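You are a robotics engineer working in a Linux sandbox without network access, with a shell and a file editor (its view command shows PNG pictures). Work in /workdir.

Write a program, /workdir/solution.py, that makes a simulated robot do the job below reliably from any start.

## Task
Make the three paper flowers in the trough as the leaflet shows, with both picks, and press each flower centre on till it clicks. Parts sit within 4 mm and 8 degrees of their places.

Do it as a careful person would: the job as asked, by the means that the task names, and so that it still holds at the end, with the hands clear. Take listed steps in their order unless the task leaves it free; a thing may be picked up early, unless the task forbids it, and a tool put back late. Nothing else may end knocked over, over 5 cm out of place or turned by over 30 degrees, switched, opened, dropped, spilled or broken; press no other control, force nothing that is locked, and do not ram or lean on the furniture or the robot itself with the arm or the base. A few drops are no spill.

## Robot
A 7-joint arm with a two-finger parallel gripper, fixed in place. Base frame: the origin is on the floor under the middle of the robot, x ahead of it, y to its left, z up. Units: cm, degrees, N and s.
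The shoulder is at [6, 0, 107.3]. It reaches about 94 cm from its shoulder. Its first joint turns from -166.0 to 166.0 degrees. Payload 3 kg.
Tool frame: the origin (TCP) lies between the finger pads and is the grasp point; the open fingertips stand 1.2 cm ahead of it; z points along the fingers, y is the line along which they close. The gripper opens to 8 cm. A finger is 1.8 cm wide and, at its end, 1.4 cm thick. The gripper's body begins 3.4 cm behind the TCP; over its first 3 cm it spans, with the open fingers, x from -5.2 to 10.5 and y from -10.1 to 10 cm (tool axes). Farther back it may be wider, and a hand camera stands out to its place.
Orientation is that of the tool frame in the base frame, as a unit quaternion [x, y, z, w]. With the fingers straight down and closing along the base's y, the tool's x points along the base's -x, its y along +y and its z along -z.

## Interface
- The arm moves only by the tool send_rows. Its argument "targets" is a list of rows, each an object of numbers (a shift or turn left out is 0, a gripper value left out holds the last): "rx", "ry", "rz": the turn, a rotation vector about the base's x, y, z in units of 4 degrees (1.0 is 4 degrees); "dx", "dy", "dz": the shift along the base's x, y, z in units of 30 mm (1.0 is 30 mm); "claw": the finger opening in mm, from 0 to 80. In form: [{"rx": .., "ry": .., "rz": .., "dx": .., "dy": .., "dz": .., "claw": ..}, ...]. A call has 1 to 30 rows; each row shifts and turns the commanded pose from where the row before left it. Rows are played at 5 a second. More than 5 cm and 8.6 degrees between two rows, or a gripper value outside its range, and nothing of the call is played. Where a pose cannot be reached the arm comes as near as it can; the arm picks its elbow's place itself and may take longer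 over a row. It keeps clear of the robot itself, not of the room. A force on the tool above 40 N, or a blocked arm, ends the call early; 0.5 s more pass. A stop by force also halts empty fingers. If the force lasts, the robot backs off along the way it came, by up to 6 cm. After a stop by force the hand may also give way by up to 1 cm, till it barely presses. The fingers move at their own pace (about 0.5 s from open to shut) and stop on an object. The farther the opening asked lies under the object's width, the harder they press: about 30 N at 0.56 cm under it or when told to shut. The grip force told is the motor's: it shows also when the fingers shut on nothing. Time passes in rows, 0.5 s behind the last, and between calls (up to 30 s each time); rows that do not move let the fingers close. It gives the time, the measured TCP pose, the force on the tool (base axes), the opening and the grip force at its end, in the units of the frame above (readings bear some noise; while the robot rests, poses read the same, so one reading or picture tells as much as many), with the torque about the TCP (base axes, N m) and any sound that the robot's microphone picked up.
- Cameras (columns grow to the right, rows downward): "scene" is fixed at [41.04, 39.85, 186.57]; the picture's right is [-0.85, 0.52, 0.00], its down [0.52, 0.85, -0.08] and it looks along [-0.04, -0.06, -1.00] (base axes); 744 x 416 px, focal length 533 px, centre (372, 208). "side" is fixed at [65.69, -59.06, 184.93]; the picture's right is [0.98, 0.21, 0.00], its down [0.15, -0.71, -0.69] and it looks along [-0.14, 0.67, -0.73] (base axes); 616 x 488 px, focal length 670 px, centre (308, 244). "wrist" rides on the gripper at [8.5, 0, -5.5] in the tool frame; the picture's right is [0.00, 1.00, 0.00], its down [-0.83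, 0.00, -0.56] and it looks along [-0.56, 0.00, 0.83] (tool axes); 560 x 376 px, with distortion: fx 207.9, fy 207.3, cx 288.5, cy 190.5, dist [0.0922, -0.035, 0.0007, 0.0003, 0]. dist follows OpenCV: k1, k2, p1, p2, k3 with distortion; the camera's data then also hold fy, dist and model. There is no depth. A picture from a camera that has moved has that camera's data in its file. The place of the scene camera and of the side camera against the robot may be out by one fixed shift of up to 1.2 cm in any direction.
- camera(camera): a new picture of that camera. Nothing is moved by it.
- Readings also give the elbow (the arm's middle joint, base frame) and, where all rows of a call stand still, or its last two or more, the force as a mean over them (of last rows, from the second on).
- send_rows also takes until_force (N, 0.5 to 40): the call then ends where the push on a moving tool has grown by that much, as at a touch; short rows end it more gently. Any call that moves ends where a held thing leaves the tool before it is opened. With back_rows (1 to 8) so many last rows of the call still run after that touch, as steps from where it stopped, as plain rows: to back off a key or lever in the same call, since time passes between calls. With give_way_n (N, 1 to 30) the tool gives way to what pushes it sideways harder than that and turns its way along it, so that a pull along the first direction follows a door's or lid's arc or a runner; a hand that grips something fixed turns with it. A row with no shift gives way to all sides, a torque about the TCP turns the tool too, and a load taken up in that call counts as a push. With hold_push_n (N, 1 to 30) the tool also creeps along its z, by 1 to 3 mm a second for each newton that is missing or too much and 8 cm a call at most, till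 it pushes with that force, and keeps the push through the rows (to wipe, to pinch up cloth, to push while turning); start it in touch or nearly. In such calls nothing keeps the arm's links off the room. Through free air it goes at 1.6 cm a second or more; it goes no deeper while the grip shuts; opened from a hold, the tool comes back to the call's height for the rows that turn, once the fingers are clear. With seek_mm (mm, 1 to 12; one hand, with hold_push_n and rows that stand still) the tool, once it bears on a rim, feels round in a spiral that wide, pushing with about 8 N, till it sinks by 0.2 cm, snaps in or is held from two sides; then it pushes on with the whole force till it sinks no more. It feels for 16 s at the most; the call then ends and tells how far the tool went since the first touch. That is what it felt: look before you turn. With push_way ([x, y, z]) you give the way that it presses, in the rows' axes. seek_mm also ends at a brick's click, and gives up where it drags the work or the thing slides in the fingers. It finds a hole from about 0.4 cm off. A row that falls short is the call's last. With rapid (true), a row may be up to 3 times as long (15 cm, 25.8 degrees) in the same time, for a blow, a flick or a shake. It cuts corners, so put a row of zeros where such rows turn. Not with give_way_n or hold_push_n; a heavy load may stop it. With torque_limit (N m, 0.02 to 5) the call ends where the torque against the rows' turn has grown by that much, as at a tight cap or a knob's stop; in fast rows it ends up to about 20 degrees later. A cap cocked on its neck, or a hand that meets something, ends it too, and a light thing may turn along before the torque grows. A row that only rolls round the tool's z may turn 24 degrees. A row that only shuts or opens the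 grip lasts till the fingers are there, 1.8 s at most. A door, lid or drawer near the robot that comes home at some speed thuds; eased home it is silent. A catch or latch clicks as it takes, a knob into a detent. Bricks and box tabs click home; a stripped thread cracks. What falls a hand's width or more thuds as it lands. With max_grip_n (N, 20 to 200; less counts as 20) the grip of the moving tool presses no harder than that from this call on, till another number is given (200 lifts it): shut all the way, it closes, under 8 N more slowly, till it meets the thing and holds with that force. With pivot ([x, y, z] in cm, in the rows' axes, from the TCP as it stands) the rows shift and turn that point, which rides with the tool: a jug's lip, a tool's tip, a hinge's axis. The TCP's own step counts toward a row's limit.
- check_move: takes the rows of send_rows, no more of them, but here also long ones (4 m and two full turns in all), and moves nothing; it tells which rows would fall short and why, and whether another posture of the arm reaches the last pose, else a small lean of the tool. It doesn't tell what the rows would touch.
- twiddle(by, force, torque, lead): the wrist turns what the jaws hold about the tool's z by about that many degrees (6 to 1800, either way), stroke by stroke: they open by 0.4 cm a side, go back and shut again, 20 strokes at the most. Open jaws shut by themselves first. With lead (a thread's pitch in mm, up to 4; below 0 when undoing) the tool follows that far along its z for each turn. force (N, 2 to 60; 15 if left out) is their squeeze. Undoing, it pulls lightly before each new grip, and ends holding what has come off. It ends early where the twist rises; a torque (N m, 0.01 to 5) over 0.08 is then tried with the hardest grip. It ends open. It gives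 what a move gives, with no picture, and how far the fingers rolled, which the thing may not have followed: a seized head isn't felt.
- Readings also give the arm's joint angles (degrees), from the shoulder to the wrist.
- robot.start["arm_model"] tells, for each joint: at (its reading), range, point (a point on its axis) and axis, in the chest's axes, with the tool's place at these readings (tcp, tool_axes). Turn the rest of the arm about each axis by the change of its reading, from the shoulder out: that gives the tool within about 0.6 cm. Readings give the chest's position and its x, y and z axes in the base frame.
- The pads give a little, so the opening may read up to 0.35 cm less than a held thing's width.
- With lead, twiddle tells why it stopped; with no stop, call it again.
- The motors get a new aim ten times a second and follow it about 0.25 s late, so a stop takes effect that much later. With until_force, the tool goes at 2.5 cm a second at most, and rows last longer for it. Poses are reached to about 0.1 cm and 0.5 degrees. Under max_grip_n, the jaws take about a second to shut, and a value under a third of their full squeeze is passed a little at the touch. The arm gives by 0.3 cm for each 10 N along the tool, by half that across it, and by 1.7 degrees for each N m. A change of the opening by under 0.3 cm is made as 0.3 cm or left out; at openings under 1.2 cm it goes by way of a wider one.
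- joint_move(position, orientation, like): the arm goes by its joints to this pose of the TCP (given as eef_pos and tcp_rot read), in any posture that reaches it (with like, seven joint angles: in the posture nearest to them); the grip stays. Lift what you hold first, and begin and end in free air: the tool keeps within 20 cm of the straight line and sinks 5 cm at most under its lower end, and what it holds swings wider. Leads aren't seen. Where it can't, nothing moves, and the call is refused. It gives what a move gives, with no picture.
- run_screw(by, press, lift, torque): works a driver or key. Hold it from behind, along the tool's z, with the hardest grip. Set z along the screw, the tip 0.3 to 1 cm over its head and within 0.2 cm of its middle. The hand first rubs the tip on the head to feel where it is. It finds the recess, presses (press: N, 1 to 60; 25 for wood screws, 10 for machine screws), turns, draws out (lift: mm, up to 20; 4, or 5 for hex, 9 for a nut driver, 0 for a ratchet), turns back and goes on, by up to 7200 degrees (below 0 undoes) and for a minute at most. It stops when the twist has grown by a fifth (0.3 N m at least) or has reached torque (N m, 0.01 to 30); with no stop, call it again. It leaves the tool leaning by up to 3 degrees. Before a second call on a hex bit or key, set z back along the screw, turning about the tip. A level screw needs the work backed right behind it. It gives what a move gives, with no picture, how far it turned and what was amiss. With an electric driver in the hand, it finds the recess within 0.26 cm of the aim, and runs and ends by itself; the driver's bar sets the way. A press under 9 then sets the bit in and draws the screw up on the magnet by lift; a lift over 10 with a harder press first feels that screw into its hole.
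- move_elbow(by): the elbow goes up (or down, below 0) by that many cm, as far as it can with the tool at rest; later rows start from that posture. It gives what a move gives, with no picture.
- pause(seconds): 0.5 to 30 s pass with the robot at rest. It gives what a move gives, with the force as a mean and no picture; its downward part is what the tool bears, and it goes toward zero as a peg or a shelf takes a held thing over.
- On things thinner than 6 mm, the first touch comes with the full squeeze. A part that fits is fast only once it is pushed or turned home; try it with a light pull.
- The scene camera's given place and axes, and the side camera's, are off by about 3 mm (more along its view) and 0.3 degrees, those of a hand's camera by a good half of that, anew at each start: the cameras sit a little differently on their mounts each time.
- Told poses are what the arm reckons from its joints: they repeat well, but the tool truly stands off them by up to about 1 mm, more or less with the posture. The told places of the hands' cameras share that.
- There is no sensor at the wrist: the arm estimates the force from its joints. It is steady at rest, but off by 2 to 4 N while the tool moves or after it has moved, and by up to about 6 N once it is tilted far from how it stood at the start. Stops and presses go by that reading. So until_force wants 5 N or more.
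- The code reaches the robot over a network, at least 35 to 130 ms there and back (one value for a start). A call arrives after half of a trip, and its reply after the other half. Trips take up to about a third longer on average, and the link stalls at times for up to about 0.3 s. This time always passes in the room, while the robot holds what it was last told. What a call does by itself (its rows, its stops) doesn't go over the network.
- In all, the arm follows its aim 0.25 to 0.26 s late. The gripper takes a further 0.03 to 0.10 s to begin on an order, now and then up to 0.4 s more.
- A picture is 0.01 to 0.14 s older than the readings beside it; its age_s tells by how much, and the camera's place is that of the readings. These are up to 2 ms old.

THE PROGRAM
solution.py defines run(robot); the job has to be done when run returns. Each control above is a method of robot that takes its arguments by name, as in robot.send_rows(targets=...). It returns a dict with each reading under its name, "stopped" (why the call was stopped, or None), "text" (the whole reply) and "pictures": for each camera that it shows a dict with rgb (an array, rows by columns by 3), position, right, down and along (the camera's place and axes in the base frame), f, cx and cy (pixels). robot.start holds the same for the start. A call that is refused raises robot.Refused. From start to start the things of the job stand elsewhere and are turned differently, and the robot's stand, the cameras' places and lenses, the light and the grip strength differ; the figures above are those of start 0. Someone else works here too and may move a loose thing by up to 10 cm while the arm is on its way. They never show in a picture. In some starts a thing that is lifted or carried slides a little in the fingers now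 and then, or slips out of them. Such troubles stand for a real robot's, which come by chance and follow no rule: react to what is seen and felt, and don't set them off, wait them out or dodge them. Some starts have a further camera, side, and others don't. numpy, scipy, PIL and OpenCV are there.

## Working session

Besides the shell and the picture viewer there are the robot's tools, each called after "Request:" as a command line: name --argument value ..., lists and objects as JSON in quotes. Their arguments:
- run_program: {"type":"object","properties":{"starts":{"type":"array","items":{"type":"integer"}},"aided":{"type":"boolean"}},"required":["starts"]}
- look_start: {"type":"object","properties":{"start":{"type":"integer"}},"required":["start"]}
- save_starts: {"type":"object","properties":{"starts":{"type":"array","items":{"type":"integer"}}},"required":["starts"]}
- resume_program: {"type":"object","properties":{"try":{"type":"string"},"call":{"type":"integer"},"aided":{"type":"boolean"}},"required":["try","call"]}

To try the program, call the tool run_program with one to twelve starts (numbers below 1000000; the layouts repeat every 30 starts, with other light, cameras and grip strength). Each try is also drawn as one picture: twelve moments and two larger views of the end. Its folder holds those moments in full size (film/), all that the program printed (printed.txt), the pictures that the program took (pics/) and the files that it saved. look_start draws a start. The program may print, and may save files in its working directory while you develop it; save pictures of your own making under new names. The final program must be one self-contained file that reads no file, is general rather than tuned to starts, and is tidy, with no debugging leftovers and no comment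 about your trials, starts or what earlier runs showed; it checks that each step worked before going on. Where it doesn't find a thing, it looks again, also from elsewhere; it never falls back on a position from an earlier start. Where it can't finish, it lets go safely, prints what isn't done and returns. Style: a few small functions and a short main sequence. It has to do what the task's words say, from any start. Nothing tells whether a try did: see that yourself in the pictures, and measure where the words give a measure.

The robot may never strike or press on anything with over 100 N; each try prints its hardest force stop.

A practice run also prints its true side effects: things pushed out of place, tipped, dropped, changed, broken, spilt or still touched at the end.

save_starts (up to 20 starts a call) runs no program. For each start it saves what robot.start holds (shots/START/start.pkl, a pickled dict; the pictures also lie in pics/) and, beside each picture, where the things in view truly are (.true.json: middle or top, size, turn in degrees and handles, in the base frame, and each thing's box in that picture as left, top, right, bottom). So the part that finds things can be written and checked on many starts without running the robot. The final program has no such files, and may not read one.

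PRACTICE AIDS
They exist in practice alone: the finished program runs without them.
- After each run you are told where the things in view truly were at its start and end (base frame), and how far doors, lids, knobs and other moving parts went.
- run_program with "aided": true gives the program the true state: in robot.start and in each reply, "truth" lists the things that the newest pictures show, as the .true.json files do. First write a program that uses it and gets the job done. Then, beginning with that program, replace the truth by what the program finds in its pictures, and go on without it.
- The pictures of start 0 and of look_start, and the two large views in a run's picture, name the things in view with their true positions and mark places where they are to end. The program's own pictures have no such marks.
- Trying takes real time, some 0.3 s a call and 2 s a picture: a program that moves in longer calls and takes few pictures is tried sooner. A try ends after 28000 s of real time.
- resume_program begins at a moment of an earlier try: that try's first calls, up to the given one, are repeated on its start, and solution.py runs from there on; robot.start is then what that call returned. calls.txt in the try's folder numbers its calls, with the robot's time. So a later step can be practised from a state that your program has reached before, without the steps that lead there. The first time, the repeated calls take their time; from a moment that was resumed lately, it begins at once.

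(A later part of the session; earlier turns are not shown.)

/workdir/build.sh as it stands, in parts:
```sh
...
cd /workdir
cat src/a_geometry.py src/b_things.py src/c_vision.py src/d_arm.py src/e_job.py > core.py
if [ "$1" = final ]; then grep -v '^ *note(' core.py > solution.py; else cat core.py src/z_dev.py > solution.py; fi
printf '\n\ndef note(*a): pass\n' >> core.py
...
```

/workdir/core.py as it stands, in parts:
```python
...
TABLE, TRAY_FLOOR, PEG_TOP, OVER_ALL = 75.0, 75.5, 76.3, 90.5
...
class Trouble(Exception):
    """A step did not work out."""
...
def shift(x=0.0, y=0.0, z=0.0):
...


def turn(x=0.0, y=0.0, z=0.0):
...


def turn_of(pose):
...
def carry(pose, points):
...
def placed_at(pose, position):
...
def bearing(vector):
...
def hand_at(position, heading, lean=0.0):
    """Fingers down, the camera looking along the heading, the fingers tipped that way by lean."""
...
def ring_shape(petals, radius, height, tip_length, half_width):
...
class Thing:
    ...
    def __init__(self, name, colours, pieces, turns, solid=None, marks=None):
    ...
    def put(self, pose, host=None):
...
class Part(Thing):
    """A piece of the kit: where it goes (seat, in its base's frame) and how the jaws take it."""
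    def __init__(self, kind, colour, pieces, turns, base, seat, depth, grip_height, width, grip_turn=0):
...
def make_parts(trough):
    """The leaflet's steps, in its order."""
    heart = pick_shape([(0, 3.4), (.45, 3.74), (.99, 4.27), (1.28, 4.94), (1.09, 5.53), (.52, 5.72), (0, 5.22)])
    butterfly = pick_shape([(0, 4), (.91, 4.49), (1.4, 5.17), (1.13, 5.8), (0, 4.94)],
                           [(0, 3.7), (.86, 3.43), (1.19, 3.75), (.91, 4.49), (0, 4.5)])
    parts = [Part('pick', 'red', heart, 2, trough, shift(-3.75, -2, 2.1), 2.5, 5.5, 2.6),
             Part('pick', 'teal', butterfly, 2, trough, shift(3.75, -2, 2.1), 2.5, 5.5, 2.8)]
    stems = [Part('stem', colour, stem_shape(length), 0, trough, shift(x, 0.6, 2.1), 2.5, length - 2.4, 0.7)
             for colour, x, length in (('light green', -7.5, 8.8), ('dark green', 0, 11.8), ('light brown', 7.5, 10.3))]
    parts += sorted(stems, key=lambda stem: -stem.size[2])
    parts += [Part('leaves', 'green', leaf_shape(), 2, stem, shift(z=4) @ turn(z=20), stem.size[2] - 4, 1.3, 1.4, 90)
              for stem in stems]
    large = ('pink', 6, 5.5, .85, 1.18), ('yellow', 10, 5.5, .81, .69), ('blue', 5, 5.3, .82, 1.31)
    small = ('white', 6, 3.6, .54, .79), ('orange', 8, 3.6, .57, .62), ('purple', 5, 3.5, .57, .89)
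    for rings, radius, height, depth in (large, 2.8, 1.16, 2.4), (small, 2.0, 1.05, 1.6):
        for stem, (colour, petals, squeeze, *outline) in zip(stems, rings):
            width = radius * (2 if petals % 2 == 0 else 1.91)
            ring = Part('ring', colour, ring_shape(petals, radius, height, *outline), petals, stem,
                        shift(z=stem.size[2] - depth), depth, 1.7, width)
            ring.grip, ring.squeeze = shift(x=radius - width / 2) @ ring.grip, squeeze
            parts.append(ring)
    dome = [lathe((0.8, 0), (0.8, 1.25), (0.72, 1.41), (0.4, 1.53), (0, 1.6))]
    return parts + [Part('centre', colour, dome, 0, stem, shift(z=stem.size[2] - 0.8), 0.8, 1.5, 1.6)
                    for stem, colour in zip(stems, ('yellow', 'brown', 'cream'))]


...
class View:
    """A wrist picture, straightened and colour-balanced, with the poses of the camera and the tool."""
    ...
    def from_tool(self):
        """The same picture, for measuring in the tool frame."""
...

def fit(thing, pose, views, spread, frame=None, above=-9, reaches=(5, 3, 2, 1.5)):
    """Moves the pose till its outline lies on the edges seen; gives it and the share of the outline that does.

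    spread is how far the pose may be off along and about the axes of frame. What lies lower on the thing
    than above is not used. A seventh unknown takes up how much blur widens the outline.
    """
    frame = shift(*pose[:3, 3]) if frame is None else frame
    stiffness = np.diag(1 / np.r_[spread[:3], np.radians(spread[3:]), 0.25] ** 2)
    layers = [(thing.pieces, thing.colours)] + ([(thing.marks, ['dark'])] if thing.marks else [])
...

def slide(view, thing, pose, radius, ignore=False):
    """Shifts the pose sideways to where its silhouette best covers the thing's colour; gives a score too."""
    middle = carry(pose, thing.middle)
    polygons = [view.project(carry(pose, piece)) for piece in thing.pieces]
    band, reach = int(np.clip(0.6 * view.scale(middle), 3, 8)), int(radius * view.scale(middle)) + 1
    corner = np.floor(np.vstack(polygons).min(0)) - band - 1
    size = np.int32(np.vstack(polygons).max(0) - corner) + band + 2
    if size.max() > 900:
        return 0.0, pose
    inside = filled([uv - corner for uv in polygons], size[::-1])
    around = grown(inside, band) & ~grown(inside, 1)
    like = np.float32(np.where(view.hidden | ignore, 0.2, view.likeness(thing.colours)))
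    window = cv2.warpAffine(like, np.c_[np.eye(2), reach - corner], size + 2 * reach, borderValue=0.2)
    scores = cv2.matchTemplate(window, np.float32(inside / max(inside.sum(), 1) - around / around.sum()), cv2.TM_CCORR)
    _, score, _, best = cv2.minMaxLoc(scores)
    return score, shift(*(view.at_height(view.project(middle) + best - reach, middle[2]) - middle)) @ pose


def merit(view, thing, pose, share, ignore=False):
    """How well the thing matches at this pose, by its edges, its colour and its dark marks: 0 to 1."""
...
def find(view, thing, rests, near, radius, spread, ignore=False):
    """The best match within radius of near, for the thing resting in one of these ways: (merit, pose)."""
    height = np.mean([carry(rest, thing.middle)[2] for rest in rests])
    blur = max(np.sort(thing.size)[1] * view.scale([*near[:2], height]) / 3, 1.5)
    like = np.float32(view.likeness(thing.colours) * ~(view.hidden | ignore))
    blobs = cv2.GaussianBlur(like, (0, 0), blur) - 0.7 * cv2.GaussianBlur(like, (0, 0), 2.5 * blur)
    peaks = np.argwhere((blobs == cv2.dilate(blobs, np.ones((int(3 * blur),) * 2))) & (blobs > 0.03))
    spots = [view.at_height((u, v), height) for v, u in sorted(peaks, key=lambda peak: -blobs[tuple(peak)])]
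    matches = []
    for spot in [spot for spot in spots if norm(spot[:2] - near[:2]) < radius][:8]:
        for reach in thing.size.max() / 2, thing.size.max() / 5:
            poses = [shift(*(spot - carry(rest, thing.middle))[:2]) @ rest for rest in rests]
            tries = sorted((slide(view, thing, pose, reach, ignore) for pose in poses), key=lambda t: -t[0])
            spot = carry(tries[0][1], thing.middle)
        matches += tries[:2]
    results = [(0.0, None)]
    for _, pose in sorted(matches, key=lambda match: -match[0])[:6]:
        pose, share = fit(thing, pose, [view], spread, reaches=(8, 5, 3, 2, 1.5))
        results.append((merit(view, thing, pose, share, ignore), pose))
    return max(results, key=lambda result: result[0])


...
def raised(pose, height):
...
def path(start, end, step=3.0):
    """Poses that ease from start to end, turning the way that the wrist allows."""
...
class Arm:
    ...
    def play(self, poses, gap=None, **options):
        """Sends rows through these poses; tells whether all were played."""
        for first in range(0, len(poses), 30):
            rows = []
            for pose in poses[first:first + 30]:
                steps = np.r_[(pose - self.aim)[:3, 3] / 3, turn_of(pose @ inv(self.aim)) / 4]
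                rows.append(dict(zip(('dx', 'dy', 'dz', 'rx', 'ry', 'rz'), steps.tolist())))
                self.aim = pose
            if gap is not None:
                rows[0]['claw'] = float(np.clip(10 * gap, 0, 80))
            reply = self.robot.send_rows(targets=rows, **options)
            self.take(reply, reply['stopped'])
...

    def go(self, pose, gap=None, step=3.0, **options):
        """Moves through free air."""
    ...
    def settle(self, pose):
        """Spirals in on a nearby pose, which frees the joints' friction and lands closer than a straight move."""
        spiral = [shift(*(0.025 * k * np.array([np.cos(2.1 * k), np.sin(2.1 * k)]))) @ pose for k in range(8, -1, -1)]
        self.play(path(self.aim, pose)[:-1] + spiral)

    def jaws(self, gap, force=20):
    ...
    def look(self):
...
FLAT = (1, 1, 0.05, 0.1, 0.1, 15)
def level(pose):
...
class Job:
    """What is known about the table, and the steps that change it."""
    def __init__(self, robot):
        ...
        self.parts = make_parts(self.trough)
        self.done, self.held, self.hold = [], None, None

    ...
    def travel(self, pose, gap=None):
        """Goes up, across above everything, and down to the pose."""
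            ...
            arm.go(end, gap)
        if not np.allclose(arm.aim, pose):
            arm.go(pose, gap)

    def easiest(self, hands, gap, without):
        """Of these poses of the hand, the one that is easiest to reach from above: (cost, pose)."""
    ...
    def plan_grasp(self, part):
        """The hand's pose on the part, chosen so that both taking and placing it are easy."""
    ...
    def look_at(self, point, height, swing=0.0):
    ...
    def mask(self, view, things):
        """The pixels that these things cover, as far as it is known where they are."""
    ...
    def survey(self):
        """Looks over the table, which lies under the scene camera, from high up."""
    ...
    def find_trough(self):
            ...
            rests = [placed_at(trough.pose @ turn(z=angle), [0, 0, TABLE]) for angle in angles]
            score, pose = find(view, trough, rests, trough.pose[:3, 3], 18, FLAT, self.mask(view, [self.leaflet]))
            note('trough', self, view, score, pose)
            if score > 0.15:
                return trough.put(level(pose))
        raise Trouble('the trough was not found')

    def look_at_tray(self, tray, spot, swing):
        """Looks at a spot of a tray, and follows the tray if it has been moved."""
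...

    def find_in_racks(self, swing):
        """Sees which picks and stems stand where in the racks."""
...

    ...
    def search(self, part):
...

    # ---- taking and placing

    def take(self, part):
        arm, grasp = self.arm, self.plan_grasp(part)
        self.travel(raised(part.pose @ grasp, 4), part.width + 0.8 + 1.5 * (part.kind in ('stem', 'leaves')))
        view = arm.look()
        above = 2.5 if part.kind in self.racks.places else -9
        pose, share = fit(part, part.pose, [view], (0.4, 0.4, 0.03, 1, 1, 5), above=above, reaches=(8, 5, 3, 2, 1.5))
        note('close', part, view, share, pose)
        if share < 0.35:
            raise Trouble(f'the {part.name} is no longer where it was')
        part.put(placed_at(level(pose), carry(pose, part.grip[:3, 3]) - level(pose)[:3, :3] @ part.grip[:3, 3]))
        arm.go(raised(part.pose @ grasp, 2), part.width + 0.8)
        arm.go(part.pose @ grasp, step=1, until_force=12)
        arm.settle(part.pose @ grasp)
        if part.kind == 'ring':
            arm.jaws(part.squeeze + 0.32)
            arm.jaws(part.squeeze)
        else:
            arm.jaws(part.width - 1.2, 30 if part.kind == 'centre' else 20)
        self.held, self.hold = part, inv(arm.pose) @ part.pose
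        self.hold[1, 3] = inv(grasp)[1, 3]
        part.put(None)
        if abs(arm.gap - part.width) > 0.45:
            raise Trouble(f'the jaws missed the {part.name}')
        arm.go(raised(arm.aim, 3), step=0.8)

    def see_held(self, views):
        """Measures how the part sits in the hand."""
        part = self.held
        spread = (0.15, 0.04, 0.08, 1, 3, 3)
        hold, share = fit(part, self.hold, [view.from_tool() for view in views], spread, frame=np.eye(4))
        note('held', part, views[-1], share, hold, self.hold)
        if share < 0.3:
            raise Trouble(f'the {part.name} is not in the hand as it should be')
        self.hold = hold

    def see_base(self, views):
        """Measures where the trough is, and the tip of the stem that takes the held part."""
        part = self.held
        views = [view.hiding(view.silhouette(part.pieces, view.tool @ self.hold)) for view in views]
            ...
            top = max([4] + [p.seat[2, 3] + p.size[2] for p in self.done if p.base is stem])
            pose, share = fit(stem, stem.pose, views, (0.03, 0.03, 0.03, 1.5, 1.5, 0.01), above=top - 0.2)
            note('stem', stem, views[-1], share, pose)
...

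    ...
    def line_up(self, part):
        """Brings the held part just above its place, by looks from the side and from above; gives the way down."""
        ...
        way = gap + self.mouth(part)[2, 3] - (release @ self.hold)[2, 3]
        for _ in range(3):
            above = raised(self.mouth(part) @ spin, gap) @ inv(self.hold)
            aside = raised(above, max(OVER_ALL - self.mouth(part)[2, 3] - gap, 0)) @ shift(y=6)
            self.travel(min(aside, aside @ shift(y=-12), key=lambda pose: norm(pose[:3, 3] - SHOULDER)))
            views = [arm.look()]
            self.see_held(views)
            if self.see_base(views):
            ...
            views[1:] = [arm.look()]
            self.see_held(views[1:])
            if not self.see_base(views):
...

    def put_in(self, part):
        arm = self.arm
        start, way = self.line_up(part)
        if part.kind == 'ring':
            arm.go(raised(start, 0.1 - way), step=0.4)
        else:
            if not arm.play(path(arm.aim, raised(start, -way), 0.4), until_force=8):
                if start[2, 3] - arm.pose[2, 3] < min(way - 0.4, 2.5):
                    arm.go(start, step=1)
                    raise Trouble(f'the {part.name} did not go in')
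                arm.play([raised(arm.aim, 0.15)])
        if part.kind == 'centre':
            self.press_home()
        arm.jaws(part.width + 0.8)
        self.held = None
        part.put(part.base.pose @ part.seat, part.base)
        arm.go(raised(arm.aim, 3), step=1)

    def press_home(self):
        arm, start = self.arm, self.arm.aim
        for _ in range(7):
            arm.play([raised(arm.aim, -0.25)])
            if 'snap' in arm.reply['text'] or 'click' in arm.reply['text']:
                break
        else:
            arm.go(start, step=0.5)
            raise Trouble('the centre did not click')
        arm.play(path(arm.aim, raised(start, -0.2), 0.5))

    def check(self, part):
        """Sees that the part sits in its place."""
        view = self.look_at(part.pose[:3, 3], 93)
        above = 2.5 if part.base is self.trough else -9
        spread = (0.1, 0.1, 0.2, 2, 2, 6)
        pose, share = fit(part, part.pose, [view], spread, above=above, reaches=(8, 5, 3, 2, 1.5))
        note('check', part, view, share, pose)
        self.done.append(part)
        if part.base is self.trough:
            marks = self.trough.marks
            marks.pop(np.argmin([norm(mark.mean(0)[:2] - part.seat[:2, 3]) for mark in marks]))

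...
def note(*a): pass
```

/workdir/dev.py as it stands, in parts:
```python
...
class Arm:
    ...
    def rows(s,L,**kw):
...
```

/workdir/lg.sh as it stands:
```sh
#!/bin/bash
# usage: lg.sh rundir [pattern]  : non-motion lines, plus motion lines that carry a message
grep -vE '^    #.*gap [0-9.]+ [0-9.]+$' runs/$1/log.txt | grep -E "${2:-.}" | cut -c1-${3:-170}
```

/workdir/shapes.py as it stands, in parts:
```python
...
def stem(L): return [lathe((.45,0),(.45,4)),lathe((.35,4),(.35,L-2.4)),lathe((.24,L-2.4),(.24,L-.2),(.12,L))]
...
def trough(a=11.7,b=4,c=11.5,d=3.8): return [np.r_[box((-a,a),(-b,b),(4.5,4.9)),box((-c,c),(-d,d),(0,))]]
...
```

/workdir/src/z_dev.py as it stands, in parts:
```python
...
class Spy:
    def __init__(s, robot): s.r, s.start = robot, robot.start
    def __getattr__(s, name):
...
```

View /workdir/tmp/s.png

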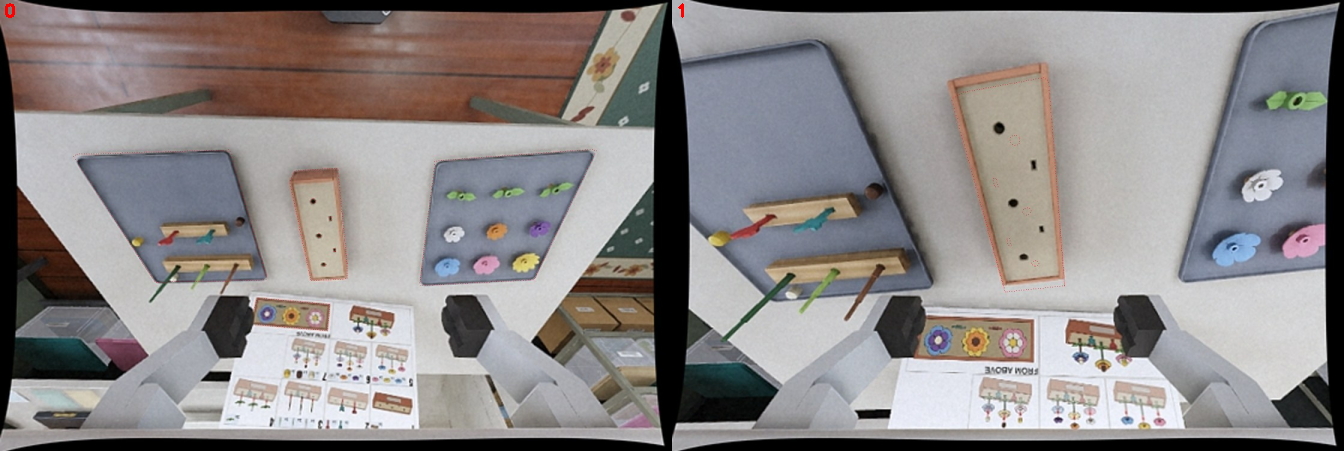

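```bash
cd /workdir && python3 - <<'E'
import re
def sub(f, a, b, n=1):
    s = open(f).read(); assert s.count(a) >= 1, (f, a); open(f, 'w').write(s.replace(a, b) if n == 0 else s.replace(a, b, n))

# arm: rounded rows, settle in a closed loop
sub('src/d_arm.py', """                steps = np.r_[(pose - self.aim)[:3, 3] / 3, turn_of(pose @ inv(self.aim)) / 4]
                rows.append(dict(zip(('dx', 'dy', 'dz', 'rx', 'ry', 'rz'), steps.tolist())))
                self.aim = pose
""", """                step, swing = (pose - self.aim)[:3, 3].round(2), turn_of(pose @ inv(self.aim)).round(1)
                rows.append(dict(zip(('dx', 'dy', 'dz', 'rx', 'ry', 'rz'), np.r_[step / 3, swing / 4].tolist())))
                self.aim = placed_at(turn(*swing) @ self.aim, self.aim[:3, 3] + step)
""")
sub('src/d_arm.py', '''"""Sends rows through these poses; tells whether all were played."""''', '''"""Sends rows through these poses, rounded as the robot rounds them; tells whether all were played."""''')
sub('src/d_arm.py', """        self.play(path(self.aim, pose)[:-1] + spiral)
""", """        for _ in range(3):
            if self.play(path(self.aim, pose)[:-1] + spiral) and norm((self.pose - pose)[:3, 3]) < 0.1:
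                break
            self.aim = self.pose
""")
sub('src/c_vision.py', """def slide(view""", """def best_fit(thing, poses, views, spread, **options):
    \"\"\"Fits from each of these poses in turn, till one fits well.\"\"\"
    best = (poses[0], 0.0)
    for pose in poses:
        if best[1] < 0.8:
            best = max(best, fit(thing, pose, views, spread, **options), key=lambda result: result[1])
    return best


def slide(view""")
sub('src/c_vision.py', "reaches=(5, 3, 2, 1.5)):", "reaches=(8, 5, 3, 2, 1.5)):")
sub('src/c_vision.py', "spread, reaches=(8, 5, 3, 2, 1.5))", "spread)")
sub('src/b_things.py', """    large = ('pink', 6, 5.5, .85, 1.18), ('yellow', 10, 5.5, .81, .69), ('blue', 5, 5.3, .82, 1.31)
    small = ('white', 6, 3.6, .54, .79), ('orange', 8, 3.6, .57, .62), ('purple', 5, 3.5, .57, .89)
    for rings, radius, height, depth in (large, 2.8, 1.16, 2.4), (small, 2.0, 1.05, 1.6):
        for stem, (colour, petals, squeeze, *outline) in zip(stems, rings):
            width = radius * (2 if petals % 2 == 0 else 1.91)
            ring = Part('ring', colour, ring_shape(petals, radius, height, *outline), petals, stem,
                        shift(z=stem.size[2] - depth), depth, 1.7, width)
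            ring.grip, ring.squeeze = shift(x=radius - width / 2) @ ring.grip, squeeze
""", """    large = ('pink', 6, .85, 1.18), ('yellow', 10, .81, .69), ('blue', 5, .82, 1.31)
    small = ('white', 6, .54, .79), ('orange', 8, .57, .62), ('purple', 5, .57, .89)
    for rings, radius, height, depth, grip_height, squeeze in (large, 2.8, 1.16, 2.4, 1.3, 0.12), (small, 2, 1.05, 1.6, 1.7, 0.35):
        for stem, (colour, petals, *outline) in zip(stems, rings):
            width = radius * (2 if petals % 2 == 0 else 1.935)
            ring = Part('ring', colour, ring_shape(petals, radius, height, *outline), petals, stem,
                        shift(z=stem.size[2] - depth), depth, grip_height, width)
            ring.grip, ring.squeeze = shift(x=radius - width / 2) @ ring.grip, squeeze
""")
f = 'src/e_job.py'
sub(f, ", reaches=(8, 5, 3, 2, 1.5))", ")", 0)
sub(f, """            score, pose = find(view, trough, rests, trough.pose[:3, 3], 18, FLAT, self.mask(view, [self.leaflet]))
            note('trough', self, view, score, pose)
            if score > 0.15:
                return trough.put(level(pose))
""", """            rough = find(view, trough, rests, trough.pose[:3, 3], 18, FLAT, self.mask(view, [self.leaflet]))[1]
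            fits = [fit(trough, pose @ shift(x) @ turn(z=flip), [view], FLAT) for pose in (trough.pose, rough)
                    for x in (-1, 0, 1) for flip in ((0,) if self.done else (0, 180)) if pose is not None]
            score, pose = max(((merit(view, trough, *result), result[0]) for result in fits), key=lambda m: m[0])
            note('trough', self, view, score, pose)
            if score > 0.25:
                return trough.put(level(pose))
""")
s = open(f).read()
i, j = s.index('    def look_at_tray'), s.index('    def find_in_racks')
s = s[:i] + s[j:]
i = s.index('    # ---- taking and placing')
s = s[:i] + '''    # ---- taking and placing

    def grip(self, part, grasp):
        """Looks at the part from just above, goes down to it and closes the jaws."""
        arm = self.arm
        self.travel(raised(part.pose @ grasp, 4), part.width + 0.8 + 1.5 * (part.kind in ('stem', 'leaves')))
        view = arm.look()
        above = {'pick': 2.5, 'stem': 5.2}.get(part.kind, -9)
        pose, share = fit(part, part.pose, [view], (0.4, 0.4, 0.03, 1, 1, 5), above=above)
        note('close', part, view, share, pose)
        if share < 0.35:
            part.put(None)
            raise Trouble(f'the {part.name} is no longer where it was')
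        part.put(placed_at(level(pose), carry(pose, part.grip[:3, 3]) - level(pose)[:3, :3] @ part.grip[:3, 3]), part.host)
        arm.go(raised(part.pose @ grasp, 2), part.width + 0.8)
        arm.go(part.pose @ grasp, step=1, until_force=12)
        arm.settle(part.pose @ grasp)
        if part.kind == 'ring':
            arm.jaws(part.width - part.squeeze)
            arm.jaws(max(arm.gap, part.width - part.squeeze - 0.18))
        else:
            arm.jaws(part.width - 1.2, 30 if part.kind == 'centre' else 20)

    def take(self, part):
        arm, grasp = self.arm, self.plan_grasp(part)
        self.grip(part, grasp)
        self.held, self.hold, self.origin = part, inv(arm.pose) @ part.pose, arm.aim
        self.hold[1, 3] = inv(grasp)[1, 3]
        part.put(None)
        if abs(arm.gap - part.width) > 0.6:
            raise Trouble(f'the jaws missed the {part.name}')
        arm.go(raised(arm.aim, 3), step=0.8)

    def see_held(self, view):
        """Measures how the part sits in the hand; it may have slid or turned between the pads."""
        part, views = self.held, [view.from_tool()]
        holds = [self.hold] + [shift(z=z) @ turn(y=angle) @ self.hold for z in (0, 0.4) for angle in (0, 10, -10, 20, -20)]
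        hold, share = best_fit(part, holds, views, (0.15, 0.04, 0.08, 1, 3, 3), frame=np.eye(4), reaches=(5, 3, 2, 1.5))
        note('held', part, view, share, hold, self.hold)
        if share < 0.4 or self.arm.gap < part.width - 0.9 or self.arm.gap < 0.25:
            raise Trouble(f'the {part.name} is not in the hand')
        self.hold = hold

''' + s[s.index('    def see_base'):s.index('    def put_in')].replace('self.see_held(views)', 'self.see_held(views[0])').replace('self.see_held(views[1:])', 'self.see_held(views[1])') + '''    def put_in(self, part):
        arm = self.arm
        start, way = self.line_up(part)
        if part.kind == 'ring':
            arm.go(raised(start, 0.1 - way), step=0.4)
        elif not arm.play(path(arm.aim, raised(start, -way), 0.4), until_force=6):
            if start[2, 3] - arm.pose[2, 3] < min(way - 0.4, 2.5):
                arm.go(start, step=1)
                raise Trouble(f'the {part.name} did not go in')
            arm.play([raised(arm.aim, 0.2)])
        if part.kind == 'centre':
            self.press_home()
        self.let_go(part)
        part.put(part.base.pose @ part.seat, part.base)

    def let_go(self, part):
        self.arm.jaws(part.width + 0.8)
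        self.held = None
        self.arm.go(raised(self.arm.aim, 3), step=1)

    def press_home(self):
        arm, start = self.arm, self.arm.aim
        for _ in range(7):
            arm.play([raised(arm.aim, -0.25)])
            if 'snap' in arm.reply['text'] or 'click' in arm.reply['text']:
                return arm.play(path(arm.aim, raised(start, -0.2), 0.5))
        arm.go(start, step=0.5)
        raise Trouble('the centre did not click')

    def measure(self, part):
        """Looks at a part that has been set; gives how far it stands over its seat and how far it is turned."""
        view = self.look_at(part.pose[:3, 3], 93)
        seat = part.base.pose @ part.seat
        spins = (0, 12, -12, 24, -24) if part.turns else (0,)
        poses = [seat @ shift(z=z) @ turn(z=spin) for spin in spins for z in np.arange(0, part.depth, 0.6)]
        pose, share = best_fit(part, poses, [view], (0.1, 0.1, 0.2, 2, 2, 6), above=2.5 if part.base is self.trough else -9)
        note('check', part, view, share, pose)
        part.put(pose if share > 0.45 else None, part.base if share > 0.45 else None)
        if part.local is None:
            raise Trouble(f'the {part.name} is not in its place')
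        period = 360 / (part.turns or 1e9)
        return (pose - seat)[2, 3], (bearing((inv(seat) @ pose)[:2, 0]) + period / 2) % period - period / 2

    def turn_back(self, part, angle):
        """Turns a part on its seat. Leaves are turned by their stem, which is loose in the trough."""
        handle = part.base if part.kind == 'leaves' else part
        grips = [spin @ handle.grip @ hand_at((0, 0, 0), side) for spin in handle.spins() for side in (90, -90)]
        hand = self.easiest([level(handle.pose) @ grip for grip in grips], handle.width + 0.8, (part, part.base))[1]
        self.grip(handle, inv(level(handle.pose)) @ hand)
        axis = shift(*carry(handle.pose, (0, 0, handle.grip[2, 3])))
        self.arm.play([axis @ turn(z=a) @ inv(axis) @ self.arm.aim for a in np.linspace(0, angle, 8)])
        self.let_go(handle)

    def check(self, part):
        """Sees that the part sits in its place, and straightens it."""
        for _ in range(4):
            height, angle = self.measure(part)
            note('sits', part.name, round(height, 2), round(angle, 1))
            if height > 0.3:
                raise Trouble(f'the {part.name} is not down')
            if abs(angle) < 4 or part.kind == 'pick':
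                return
            self.turn_back(part, -angle)
        print(f'Not done well: the {part.name} may be turned')

    def recover(self):
        """After a step went wrong: keeps the part if it is seen in the hand, and otherwise opens the jaws."""
        part = self.held
        if part:
            try:
                self.see_held(self.arm.look())
            except Trouble:
                self.let_go(part)
        self.arm.go(raised(self.arm.aim, max(OVER_ALL + 4 - self.arm.aim[2, 3], 1)), step=1.5)

    def mount(self, part):
        """One step of the leaflet."""
        for _ in range(6):
            try:
                if not self.held:
                    if not part.host:
                        self.search(part)
                    self.take(part)
                self.put_in(part)
                self.check(part)
                break
            except Trouble as trouble:
                print(f'Trying again: {trouble}')
                note('TROUBLE', trouble)
                self.recover()
        else:
            raise Trouble(f'the {part.name} could not be set')
        self.done.append(part)
        if part.base is self.trough:
            marks = self.trough.marks
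            marks.pop(np.argmin([norm(mark.mean(0)[:2] - part.seat[:2, 3]) for mark in marks]))

    def withdraw(self):
        """Takes a held part back to where it came from, and lifts the hand clear."""
        if self.held:
            self.travel(raised(self.origin, 4))
            self.arm.play(path(self.arm.aim, self.origin, 0.5), until_force=6)
            self.let_go(self.held)
        self.arm.go(raised(self.arm.aim, max(102 - self.arm.aim[2, 3], 0)))


def run(robot):
    job = Job(robot)
    try:
        job.survey()
        for part in job.parts:
            job.mount(part)
    except (Trouble, robot.Refused) as trouble:
        print(f'Not done ({trouble}):', ', '.join(part.name for part in job.parts if part not in job.done))
    try:
        job.withdraw()
    except (Trouble, robot.Refused) as trouble:
        print(f'The hand may not be clear: {trouble}')
'''
s = s.replace("self.done, self.held, self.hold = [], None, None", "self.done, self.held, self.hold, self.origin = [], None, None, None")
s = s.replace("if not np.allclose(arm.aim, pose):", "if not np.allclose(arm.aim, pose, atol=0.01):")
s = s.replace("pose, share = fit(stem, stem.pose, views, (0.03, 0.03, 0.03, 1.5, 1.5, 0.01), above=top - 0.2)", "pose, share = fit(stem, stem.pose, views, (0.03, 0.03, 0.03, 1.5, 1.5, 0.01), above=top - 0.2,\n                              reaches=(5, 3, 2, 1.5))")
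open(f, 'w').write(s)
sub('src/z_dev.py', "def __init__(s, robot): s.r, s.start = robot, robot.start", "def __init__(s, robot): s.r, s.start, s.Refused = robot, robot.start, robot.Refused")
E
./build.sh; python3 -m pyflakes core.py 2>/dev/null | head
```

```text
1030 solution.py
```

Request:
run_program --starts '[0,1,2,3]' --aided true

```text
start 0: the program ran to its end; ended at 14 s after 21 calls; force stops 0; side effects: none; picture: runs/024_start0/film.png
truly, at the start (base frame, cm): flower trough middle [50.8, 32.3, 77.4], turned -110.0 degrees; short stem middle [77.1, 15.6, 79.9], turned -45.0 degrees; leaf pair middle [26.1, 41.4, 76.7], turned -56.0 degrees; large petal ring middle [32.8, 59.7, 76.9], turned -46.0 degrees; small petal ring middle [32.2, 47.3, 76.8], turned -46.0 degrees; long stem middle [81.7, 11.0, 81.4], turned -45.0 degrees; leaf pair middle [20.2, 47.5, 76.7], turned -41.0 degrees; large petal ring middle [26.9, 65.8, 76.9], turned -46.0 degrees; small petal ring middle [26.3, 53.4, 76.8], turned -46.0 degrees; medium stem middle [72.6, 20.2, 80.6], turned -45.0 degrees; leaf pair middle [14.3, 53.7, 76.7], turned -26.0 degrees; large petal ring middle [38.8, 53.5, 76.9], turned -46.0 degrees; small petal ring middle [20.5, 59.5, 76.8], turned -46.0 degrees; heart pick middle [73.3, 6.8, 78.3], turned -45.0 degrees; butterfly pick middle [68.0, 12.1, 78.3], turned -45.0 degrees; flower centre middle [59.8, 3.0, 76.3], turned 115.0 degrees
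truly, at the end (base frame, cm): flower trough middle [50.8, 32.3, 77.4], turned -110.0 degrees; short stem middle [77.1, 15.6, 79.9], turned -45.0 degrees; leaf pair middle [26.1, 41.4, 76.7], turned -56.0 degrees; large petal ring middle [32.8, 59.7, 76.9], turned -46.0 degrees; small petal ring middle [32.2, 47.3, 76.8], turned -46.0 degrees; long stem middle [81.7, 11.0, 81.4], turned -45.0 degrees; leaf pair middle [20.2, 47.5, 76.7], turned -41.0 degrees; large petal ring middle [26.9, 65.8, 76.9], turned -46.0 degrees; small petal ring middle [26.3, 53.4, 76.8], turned -46.0 degrees; medium stem middle [72.6, 20.2, 80.6], turned -45.0 degrees; leaf pair middle [14.3, 53.7, 76.7], turned -26.0 degrees; large petal ring middle [38.8, 53.5, 76.9], turned -46.0 degrees; small petal ring middle [20.5, 59.5, 76.8], turned -46.0 degrees; heart pick middle [73.3, 6.8, 78.3], turned -45.0 degrees; butterfly pick middle [68.0, 12.1, 78.3], turned -45.0 degrees; flower centre middle [59.8, 3.0, 76.3], turned 115.0 degrees
Not done (the trays, the trough and the leaflet were not all found): red pick, teal pick, dark green stem, light brown stem, light green stem, green leaves, green leaves, green leaves, pink ring, yellow ring, blue ring, white ring, orange ring, purple ring, yellow centre, brown centre, cream centre
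calls 21 pics 10 cpu 1 done 0

start 1: the program ran to its end; ended at 159 s after 127 calls; force stops 0; side effects: none; picture: runs/024_start1/film.png
truly, at the start (base frame, cm): flower trough middle [48.9, 38.6, 77.4], turned -129.0 degrees; short stem middle [74.5, 27.7, 79.9], turned -41.0 degrees; leaf pair middle [25.1, 51.4, 76.7], turned -49.0 degrees; large petal ring middle [29.6, 70.3, 76.9], turned -39.0 degrees; small petal ring middle [30.5, 58.0, 76.8], turned -39.0 degrees; long stem middle [79.3, 23.4, 81.4], turned -41.0 degrees; leaf pair middle [18.6, 56.8, 76.7], turned -34.0 degrees; large petal ring middle [23.0, 75.7, 76.9], turned -39.0 degrees; small petal ring middle [23.9, 63.4, 76.8], turned -39.0 degrees; medium stem middle [69.6, 32.0, 80.6], turned -41.0 degrees; leaf pair middle [12.0, 62.1, 76.7], turned -19.0 degrees; large petal ring middle [36.3, 64.9, 76.9], turned -39.0 degrees; small petal ring middle [17.4, 68.7, 76.8], turned -39.0 degrees; heart pick middle [71.1, 18.7, 78.3], turned -41.0 degrees; butterfly pick middle [65.5, 23.6, 78.3], turned -41.0 degrees; flower centre middle [80.3, 14.2, 76.3], turned 88.0 degrees
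truly, at the end (base frame, cm): flower trough middle [48.9, 38.6, 77.4], turned -129.0 degrees; short stem middle [74.5, 27.7, 79.9], turned -41.0 degrees; leaf pair middle [25.1, 51.4, 76.7], turned -49.0 degrees; large petal ring middle [29.6, 70.3, 76.9], turned -39.0 degrees; small petal ring middle [30.5, 58.0, 76.8], turned -39.0 degrees; long stem middle [79.3, 23.4, 81.4], turned -41.0 degrees; leaf pair middle [18.6, 56.8, 76.7], turned -34.0 degrees; large petal ring middle [23.0, 75.7, 76.9], turned -39.0 degrees; small petal ring middle [23.9, 63.4, 76.8], turned -39.0 degrees; medium stem middle [69.6, 32.0, 80.6], turned -41.0 degrees; leaf pair middle [12.0, 62.1, 76.7], turned -19.0 degrees; large petal ring middle [36.3, 64.9, 76.9], turned -39.0 degrees; small petal ring middle [17.4, 68.7, 76.8], turned -39.0 degrees; heart pick middle [53.5, 40.4, 80.0], turned 61.0 degrees; butterfly pick middle [65.5, 23.6, 78.3], turned -41.0 degrees; flower centre middle [80.3, 14.2, 76.3], turned 88.0 degrees
Trying again: the red pick did not go in
Trying again: the red pick did not go in
Trying again: the red pick did not go in
Trying again: the red pick did not go in
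Trying again: the red pick did not go in
Trying again: the red pick is not in its place
Not done (the red pick could not be set): red pick, teal pick, dark green stem, light brown stem, light green stem, green leaves, green leaves, green leaves, pink ring, yellow ring, blue ring, white ring, orange ring, purple ring, yellow centre, brown centre, cream centre
calls 127 pics 35 cpu 6 done 0

start 2: the program ran to its end; ended at 126 s after 93 calls; force stops 0; side effects: none; picture: runs/024_start2/film.png
truly, at the start (base frame, cm): flower trough middle [46.2, 40.2, 77.4], turned 167.0 degrees; short stem middle [73.3, 25.0, 79.9], turned -50.0 degrees; leaf pair middle [25.3, 50.4, 76.7], turned -51.0 degrees; large petal ring middle [30.4, 69.2, 76.9], turned -41.0 degrees; small petal ring middle [30.9, 56.8, 76.8], turned -41.0 degrees; long stem middle [77.5, 20.0, 81.4], turned -50.0 degrees; leaf pair middle [18.9, 56.0, 76.7], turned -36.0 degrees; large petal ring middle [24.0, 74.8, 76.9], turned -41.0 degrees; small petal ring middle [24.5, 62.4, 76.8], turned -41.0 degrees; medium stem middle [69.1, 30.0, 80.6], turned -50.0 degrees; leaf pair middle [12.5, 61.6, 76.7], turned -21.0 degrees; large petal ring middle [36.9, 63.6, 76.9], turned -41.0 degrees; small petal ring middle [18.2, 68.0, 76.8], turned -41.0 degrees; heart pick middle [68.7, 16.5, 78.3], turned -50.0 degrees; butterfly pick middle [63.9, 22.2, 78.3], turned -50.0 degrees; flower centre middle [75.1, 12.7, 76.3], turned 161.0 degrees
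truly, at the end (base frame, cm): flower trough middle [46.2, 40.2, 77.4], turned 167.0 degrees; short stem middle [73.3, 25.0, 79.9], turned -50.0 degrees; leaf pair middle [25.3, 50.4, 76.7], turned -51.0 degrees; large petal ring middle [30.4, 69.2, 76.9], turned -41.0 degrees; small petal ring middle [30.9, 56.8, 76.8], turned -41.0 degrees; long stem middle [77.5, 20.0, 81.4], turned -50.0 degrees; leaf pair middle [18.9, 56.0, 76.7], turned -36.0 degrees; large petal ring middle [24.0, 74.8, 76.9], turned -41.0 degrees; small petal ring middle [24.5, 62.4, 76.8], turned -41.0 degrees; medium stem middle [69.1, 30.0, 80.6], turned -50.0 degrees; leaf pair middle [12.5, 61.6, 76.7], turned -21.0 degrees; large petal ring middle [36.9, 63.6, 76.9], turned -41.0 degrees; small petal ring middle [18.2, 68.0, 76.8], turned -41.0 degrees; heart pick middle [51.3, 46.1, 75.1], turned -13.0 degrees; butterfly pick middle [63.9, 22.2, 78.3], turned -50.0 degrees; flower centre middle [75.1, 12.7, 76.3], turned 161.0 degrees
Trying again: the red pick did not go in
Trying again: the red pick is not in its place
Trying again: the red pick was not found
Trying again: the red pick was not found
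Trying again: the red pick was not found
Trying again: the red pick was not found
Not done (the red pick could not be set): red pick, teal pick, dark green stem, light brown stem, light green stem, green leaves, green leaves, green leaves, pink ring, yellow ring, blue ring, white ring, orange ring, purple ring, yellow centre, brown centre, cream centre
calls 93 pics 31 cpu 5 done 0

start 3: the program ran to its end; ended at 173 s after 152 calls; force stops 0; side effects: none; picture: runs/024_start3/film.png
truly, at the start (base frame, cm): flower trough middle [53.8, 40.3, 77.4], turned 171.0 degrees; short stem middle [77.0, 22.0, 79.9], turned -46.0 degrees; leaf pair middle [31.0, 46.7, 76.7], turned -55.0 degrees; large petal ring middle [37.5, 65.0, 76.9], turned -45.0 degrees; small petal ring middle [37.1, 52.6, 76.8], turned -45.0 degrees; long stem middle [81.5, 17.3, 81.4], turned -46.0 degrees; leaf pair middle [25.0, 52.7, 76.7], turned -40.0 degrees; large petal ring middle [31.5, 71.1, 76.9], turned -45.0 degrees; small petal ring middle [31.1, 58.7, 76.8], turned -45.0 degrees; medium stem middle [72.5, 26.6, 80.6], turned -46.0 degrees; leaf pair middle [19.1, 58.8, 76.7], turned -25.0 degrees; large petal ring middle [43.5, 58.9, 76.9], turned -45.0 degrees; small petal ring middle [25.2, 64.7, 76.8], turned -45.0 degrees; heart pick middle [73.0, 13.2, 78.3], turned -46.0 degrees; butterfly pick middle [67.7, 18.6, 78.3], turned -46.0 degrees; flower centre middle [90.7, 11.9, 75.8], turned -64.0 degrees
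truly, at the end (base frame, cm): flower trough middle [53.8, 40.3, 77.4], turned 171.0 degrees; short stem middle [77.0, 22.0, 79.9], turned -46.0 degrees; leaf pair middle [31.0, 46.7, 76.7], turned -55.0 degrees; large petal ring middle [37.5, 65.0, 76.9], turned -45.0 degrees; small petal ring middle [37.1, 52.6, 76.8], turned -45.0 degrees; long stem middle [81.5, 17.3, 81.4], turned -46.0 degrees; leaf pair middle [25.0, 52.7, 76.7], turned -40.0 degrees; large petal ring middle [31.5, 71.1, 76.9], turned -45.0 degrees; small petal ring middle [31.1, 58.7, 76.8], turned -45.0 degrees; medium stem middle [72.5, 26.6, 80.6], turned -46.0 degrees; leaf pair middle [19.1, 58.8, 76.7], turned -25.0 degrees; large petal ring middle [43.5, 58.9, 76.9], turned -45.0 degrees; small petal ring middle [25.2, 64.7, 76.8], turned -45.0 degrees; heart pick middle [75.2, 16.0, 75.6], turned -107.0 degrees; butterfly pick middle [67.7, 18.6, 78.3], turned -46.0 degrees; flower centre middle [90.7, 11.9, 75.8], turned -64.0 degrees
Trying again: the red pick did not go in
Trying again: the red pick did not go in
Trying again: the red pick did not go in
Trying again: the red pick did not go in
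Trying again: the red pick did not go in
Trying again: the red pick did not go in
Not done (the red pick could not be set): red pick, teal pick, dark green stem, light brown stem, light green stem, green leaves, green leaves, green leaves, pink ring, yellow ring, blue ring, white ring, orange ring, purple ring, yellow centre, brown centre, cream centre
calls 152 pics 48 cpu 7 done 0
```

```bash
cd /workdir && cat runs/024_start0/log.txt | cut -c1-170 | head -20; echo; head -42 runs/024_start1/log.txt | cut -c1-190
```

```text
    #2 t4 n1 [ 31.95  27.7  113.01] h47 e[-0.04 -0.02  0.01] F[-1.2, 1.6, 0.0] gap 8.0 0.1
    #6 t6 n1 [ 31.95  27.79 121.99] h47 e[-0.04  0.07 -0.01] F[-1.7, 1.1, -0.1] gap 8.0 0.0
    #10 t8 n1 [ 38.77  35.   120.  ] h47 e[-0.06 -0.01  0.  ] F[-1.2, 0.3, 0.6] gap 8.0 0.0
    #14 t10 n1 [ 24.96  35.18 120.02] h62 e[ 0.08 -0.09  0.02] F[-0.1, 2.2, 1.4] gap 8.0 0.1
    #18 t13 n1 [ 39.95  21.1  120.  ] h32 e[-0.03  0.    0.  ] F[-0.2, 1.5, 1.1] gap 8.0 0.0
    #21 t14 n1 [ 39.96  21.11 120.  ] h32 e[-0.02  0.01  0.  ] F[-0.1, 1.6, 0.8] gap 8.0 0.1

    #2 t3 n1 [ 31.99  27.78 113.  ] h47 e[-0.02  0.08  0.  ] F[-0.7, -1.0, -0.4] gap 8.01 0.0
table [48.98 38.58 75.  ] yaw -129.3 tilt 0.0 [63.43 55.8  75.  ] yaw -51.4 tilt 59.3 [70.13 19.37 75.  ] yaw 138.1 tilt 0.0 [24.47 63.52 75.  ] yaw 140.7 tilt 0.0 [-0.1  -0.04 -0.1 ]
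    #5 t6 n8 [46.11 36.01 96.96] h42 e[ 0.01  0.02 -0.04] F[-0.2, -0.5, 0.3] gap 8.01 0.1
 p3 trough 0.80 [48.97 38.55 74.99] yaw -129.2 tilt 0.0 | err [ 0.07 -0.05  0.01] yaw -0.2 true tilt 0
    #7 t9 n9 [ 64.66  17.78 101.02] h17 e[-0.04  0.05  0.02] F[-0.8, -0.7, -0.2] gap 8.01 0.0
 p4 racks 0.89 [70.1  19.4  74.98] yaw 138.9 tilt 0.0 
 p4 found red pick 0.64 [71.19 18.56 75.48] yaw 138.9 tilt 0.0 | err [ 0.09 -0.14  0.04] yaw -0.1 true tilt 0
 p4 found teal pick 0.70 [65.67 23.53 75.48] yaw 138.9 tilt 0.0 | err [ 0.17 -0.07  0.08] yaw -0.1 true tilt 0
 p4 found dark green stem 0.33 [78.98 23.09 75.48] yaw 138.9 tilt 0.0 | err [-0.32 -0.31 -0.02] yaw -0.0 true tilt 0
 p4 found light brown stem 0.58 [69.88 32.09 75.48] yaw 138.9 tilt 0.0 | err [0.28 0.09 0.03] yaw -0.0 true tilt 0
 p4 found light green stem 0.48 [74.84 27.81 75.48] yaw 138.9 tilt 0.0 | err [ 0.34  0.11 -0.02] yaw -0.0 true tilt 0
#8 PLAN red pick 0.32 heading 49 lean 0
    #9 t11 n7 [71.17 18.49 91.69] h49 e[-0.06  0.08 -0.01] F[0.2, -1.4, 0.6] gap 3.42 0.0
    #10 t12 n3 [71.17 18.43 84.92] h49 e[-0.06  0.02 -0.06] F[0.3, -1.6, 0.4] gap 3.42 0.2
 p5 close red pick 0.93 [71.14 18.44 75.48] yaw 139.0 tilt 0.2 | err [ 0.04 -0.25  0.04] yaw -0.0 true tilt 0
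    #12 t14 n1 [71.1  18.51 83.  ] h49 e[-0.05  0.05  0.02] F[0.6, -0.9, 1.0] gap 3.42 0.0
    #13 t15 n2 [71.1  18.52 80.93] h49 e[-0.05  0.06 -0.05] F[0.2, -2.2, 0.2] gap 3.42 0.1
    #14 t17 n9 [71.07 18.55 80.93] h49 e[-0.08  0.09 -0.05] F[0.5, -2.7, 0.3] gap 3.42 0.0
    #15 t20 n9 [71.2  18.48 81.02] h49 e[0.05 0.02 0.04] F[-0.3, -1.8, 1.7] gap 3.42 0.1
    #16 t21 n1 [71.2  18.48 81.02] h49 e[0.05 0.02 0.04] F[-0.3, -1.9, 1.7] gap 2.49 17.9
    #17 t22 n4 [71.21 18.45 84.  ] h49 e[ 0.06 -0.01  0.02] F[-0.3, -0.3, 0.1] gap 2.49 17.3
    #18 t24 n5 [71.14 18.43 96.08] h49 e[-0.01 -0.03  0.04] F[0.8, -1.1, 0.9] gap 2.49 17.0
    #19 t28 n19 [45.99 38.05 96.05] h140 e[ 0.05 -0.05  0.01] F[0.2, -1.6, 0.7] gap 2.49 17.1
    #20 t29 n1 [45.99 38.05 96.05] h140 e[ 0.05 -0.05  0.02] F[0.2, -1.6, 0.7] gap 2.49 17.6
 p6 held red pick 0.96 [-0.25  0.07  5.87] change [-0.32  0.07  0.33] [-0.74 -0.48  0.6 ] | err [-0.06  0.08 -0.31] yaw -0.3 true tilt 1
 p6 base trough 1.00 [48.95 38.61 74.99] yaw -129.2 tilt 0.0 | err [0.05 0.01 0.  ] yaw -0.2 true tilt 0
    #22 t30 n1 [45.99 38.07 96.41] h140 e[ 0.05 -0.03  0.04] F[0.0, -2.2, -1.1] gap 2.49 17.4
    #23 t31 n3 [49.97 42.57 96.42] h141 e[ 0.04 -0.06  0.05] F[-0.3, -1.6, -0.1] gap 2.49 17.2
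    #24 t33 n4 [50.01 42.62 86.49] h141 e[ 0.08 -0.01  0.04] F[0.6, -1.1, -0.3] gap 2.49 17.6
    #25 t35 n9 [49.92 42.56 86.47] h141 e[-0.01 -0.07  0.02] F[0.6, -1.3, 0.1] gap 2.49 17.4
 p7 held red pick 0.98 [-0.44  0.08  6.11] change [-0.2   0.01  0.24] [-0.14  1.32 -0.13] | err [-0.3   0.15 -0.53] yaw -0.4 true tilt 1
 p7 base trough 1.00 [48.94 38.59 74.95] yaw -129.2 tilt 0.0 | err [ 0.04 -0.01 -0.04] yaw -0.2 true tilt 0
miss [ 0.24 -0.07  0.14] [0.57 0.33 0.19]
    #27 t38 n9 [50.21 42.56 86.62] h141 e[ 0.04 -0.    0.03] F[1.7, -1.4, -0.3] gap 2.49 17.4
 p8 held red pick 0.88 [-0.64  0.09  6.35] change [-0.2   0.01  0.24] [-0.06  1.15  0.01] | err [-0.53  0.43 -0.83] yaw -0.4 true tilt 1
 p8 base trough 0.99 [48.93 38.6  74.96] yaw -129.2 tilt 0.0 | err [ 0.03 -0.   -0.03] yaw -0.2 true tilt 0
miss [ 0.11 -0.19  0.24] [1.35 1.19 0.25]
    #29 t40 n9 [50.34 42.29 86.87] h141 e[ 0.06 -0.08  0.04] F[-0.3, -2.2, -0.4] gap 2.49 17.6
    #30 t43 n9 [50.24 42.45 86.8 ] h141 e[-0.04  0.08 -0.03] F[-0.5, -2.1, 1.2] gap 2.49 17.6
 p9 held red pick 0.80 [-0.18  0.09  6.31] change [ 0.46  0.   -0.04] [-0.03  5.85 -0.06] | err [-0.34  0.28 -0.83] yaw 0.0 true tilt 1
 p9 base trough 0.99 [48.93 38.6  74.98] yaw -129.1 tilt 0.0 | err [ 0.03 -0.   -0.  ] yaw -0.1 true tilt 0
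miss [-0.34  0.24  0.04] [ 5.12  6.5  -0.17]
```

```bash
cd /workdir && ./lg.sh 016_start0 'pick' 170 | head -16; cat runs/024_start0/pics/004_wrist.json | head -c 700; ls runs/024_start0/pics | tail -5; cat > rv.py <<'E'
from core import *
import json, glob
from tv import draw
def load(f, gap=8, err=np.zeros(3)):
    j = json.load(open(f.replace('.png', '.json'))); j['rgb'] = cv2.imread(f)[..., ::-1]
    return View(j, gap, np.array(err))
def pics(run): return [f for f in sorted(glob.glob(f'runs/{run}/pics/*_wrist.png'))]
E
python3 sheet.py tmp/s.png 2 0.6 runs/024_start1/d006_held.jpg runs/024_start1/d008_held.jpg
```

```text
 p4 found red pick 0.63 [73.27  6.75 75.48] yaw 134.9 tilt 0.0 | err [-0.03 -0.05  0.04] yaw -0.1 true tilt 0
 p4 found teal pick 0.68 [68.12 12.08 75.48] yaw 134.9 tilt 0.0 | err [ 0.12 -0.02  0.08] yaw -0.1 true tilt 0
#8 PLAN red pick 0.41 heading 45 lean 0
 p5 close red pick 0.93 [73.26  6.67 75.48] yaw 134.9 tilt 0.3 | err [-0.03 -0.11  0.04] yaw -0.1 true tilt 0
 p6 held red pick 0.74 [-0.03  0.02  5.5 ] change [-0.02  0.02  0.  ] [-0.28 -0.24  1.06] | err [ 0.07  0.02 -0.01] yaw -1.1 true tilt 1
 p7 held red pick 0.75 [-0.03  0.04  5.5 ] change [-0.    0.01 -0.  ] [-0.11  0.1   0.48] | err [ 0.03 -0.05  0.04] yaw -1.4 true tilt 0
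 p8 check red pick 1.00 [50.23 36.44 77.09] yaw -109.3 tilt 0.6 | err [ 0.02 -0.08 -0.05] yaw -0.3 true tilt 0
 p9 found teal pick 0.66 [68.12 12.11 75.48] yaw 135.0 tilt 0.0 | err [0.12 0.01 0.08] yaw -0.0 true tilt 0
#32 PLAN teal pick 0.45 heading 45 lean 0
 p10 close teal pick 0.80 [67.92 12.01 75.48] yaw 136.1 tilt 0.3 | err [-0.07 -0.08  0.08] yaw 1.1 true tilt 0
 p11 held teal pick 0.72 [-0.06  0.    5.54] change [-0.02  0.    0.03] [-0.11 -0.78  0.75] | err [0.07 0.01 0.03] yaw 0.1 true tilt 0
 p12 held teal pick 0.72 [-0.06 -0.01  5.54] change [ 0.   -0.01 -0.01] [ 0.11  0.12 -0.05] | err [ 0.04 -0.06  0.04] yaw -0.1 true tilt 1
 p13 held teal pick 0.75 [-0.06 -0.02  5.53] change [-0.   -0.01 -0.  ] [ 0.07 -0.05  0.01] | err [0.07 0.03 0.05] yaw -0.1 true tilt 1
 p14 held teal pick 0.73 [-0.06 -0.01  5.53] change [ 0.01  0.   -0.  ] [-0.02  0.05 -0.01] | err [ 0.02 -0.07  0.03] yaw -0.1 true tilt 1
 p15 held teal pick 0.74 [-0.06 -0.02  5.53] change [ 0. -0. -0.] [ 0.03 -0.    0.05] | err [ 0.09 -0.01  0.04] yaw -0.2 true tilt 1
 p16 check teal pick 1.00 [47.68 29.37 77.12] yaw -110.0 tilt 0.3 | err [-0.01 -0.03  0.02] yaw -0.0 true tilt 0
{"position": [26.15, 21.47, 118.47], "right": [-0.7296, 0.684, -0.0027], "down": [0.564, 0.6039, 0.5632], "along": [0.3868, 0.4093, -0.8264], "f": 207.9, "cx": 288.5, "cy": 190.5, "fy": 207.3, "dist": [0.0922, -0.035, 0.0007, 0.0003, 0], "model": "radial", "age_s": 0.099}017_wrist.png
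021_wrist.json
021_wrist.png
022_wrist.json
022_wrist.png
```

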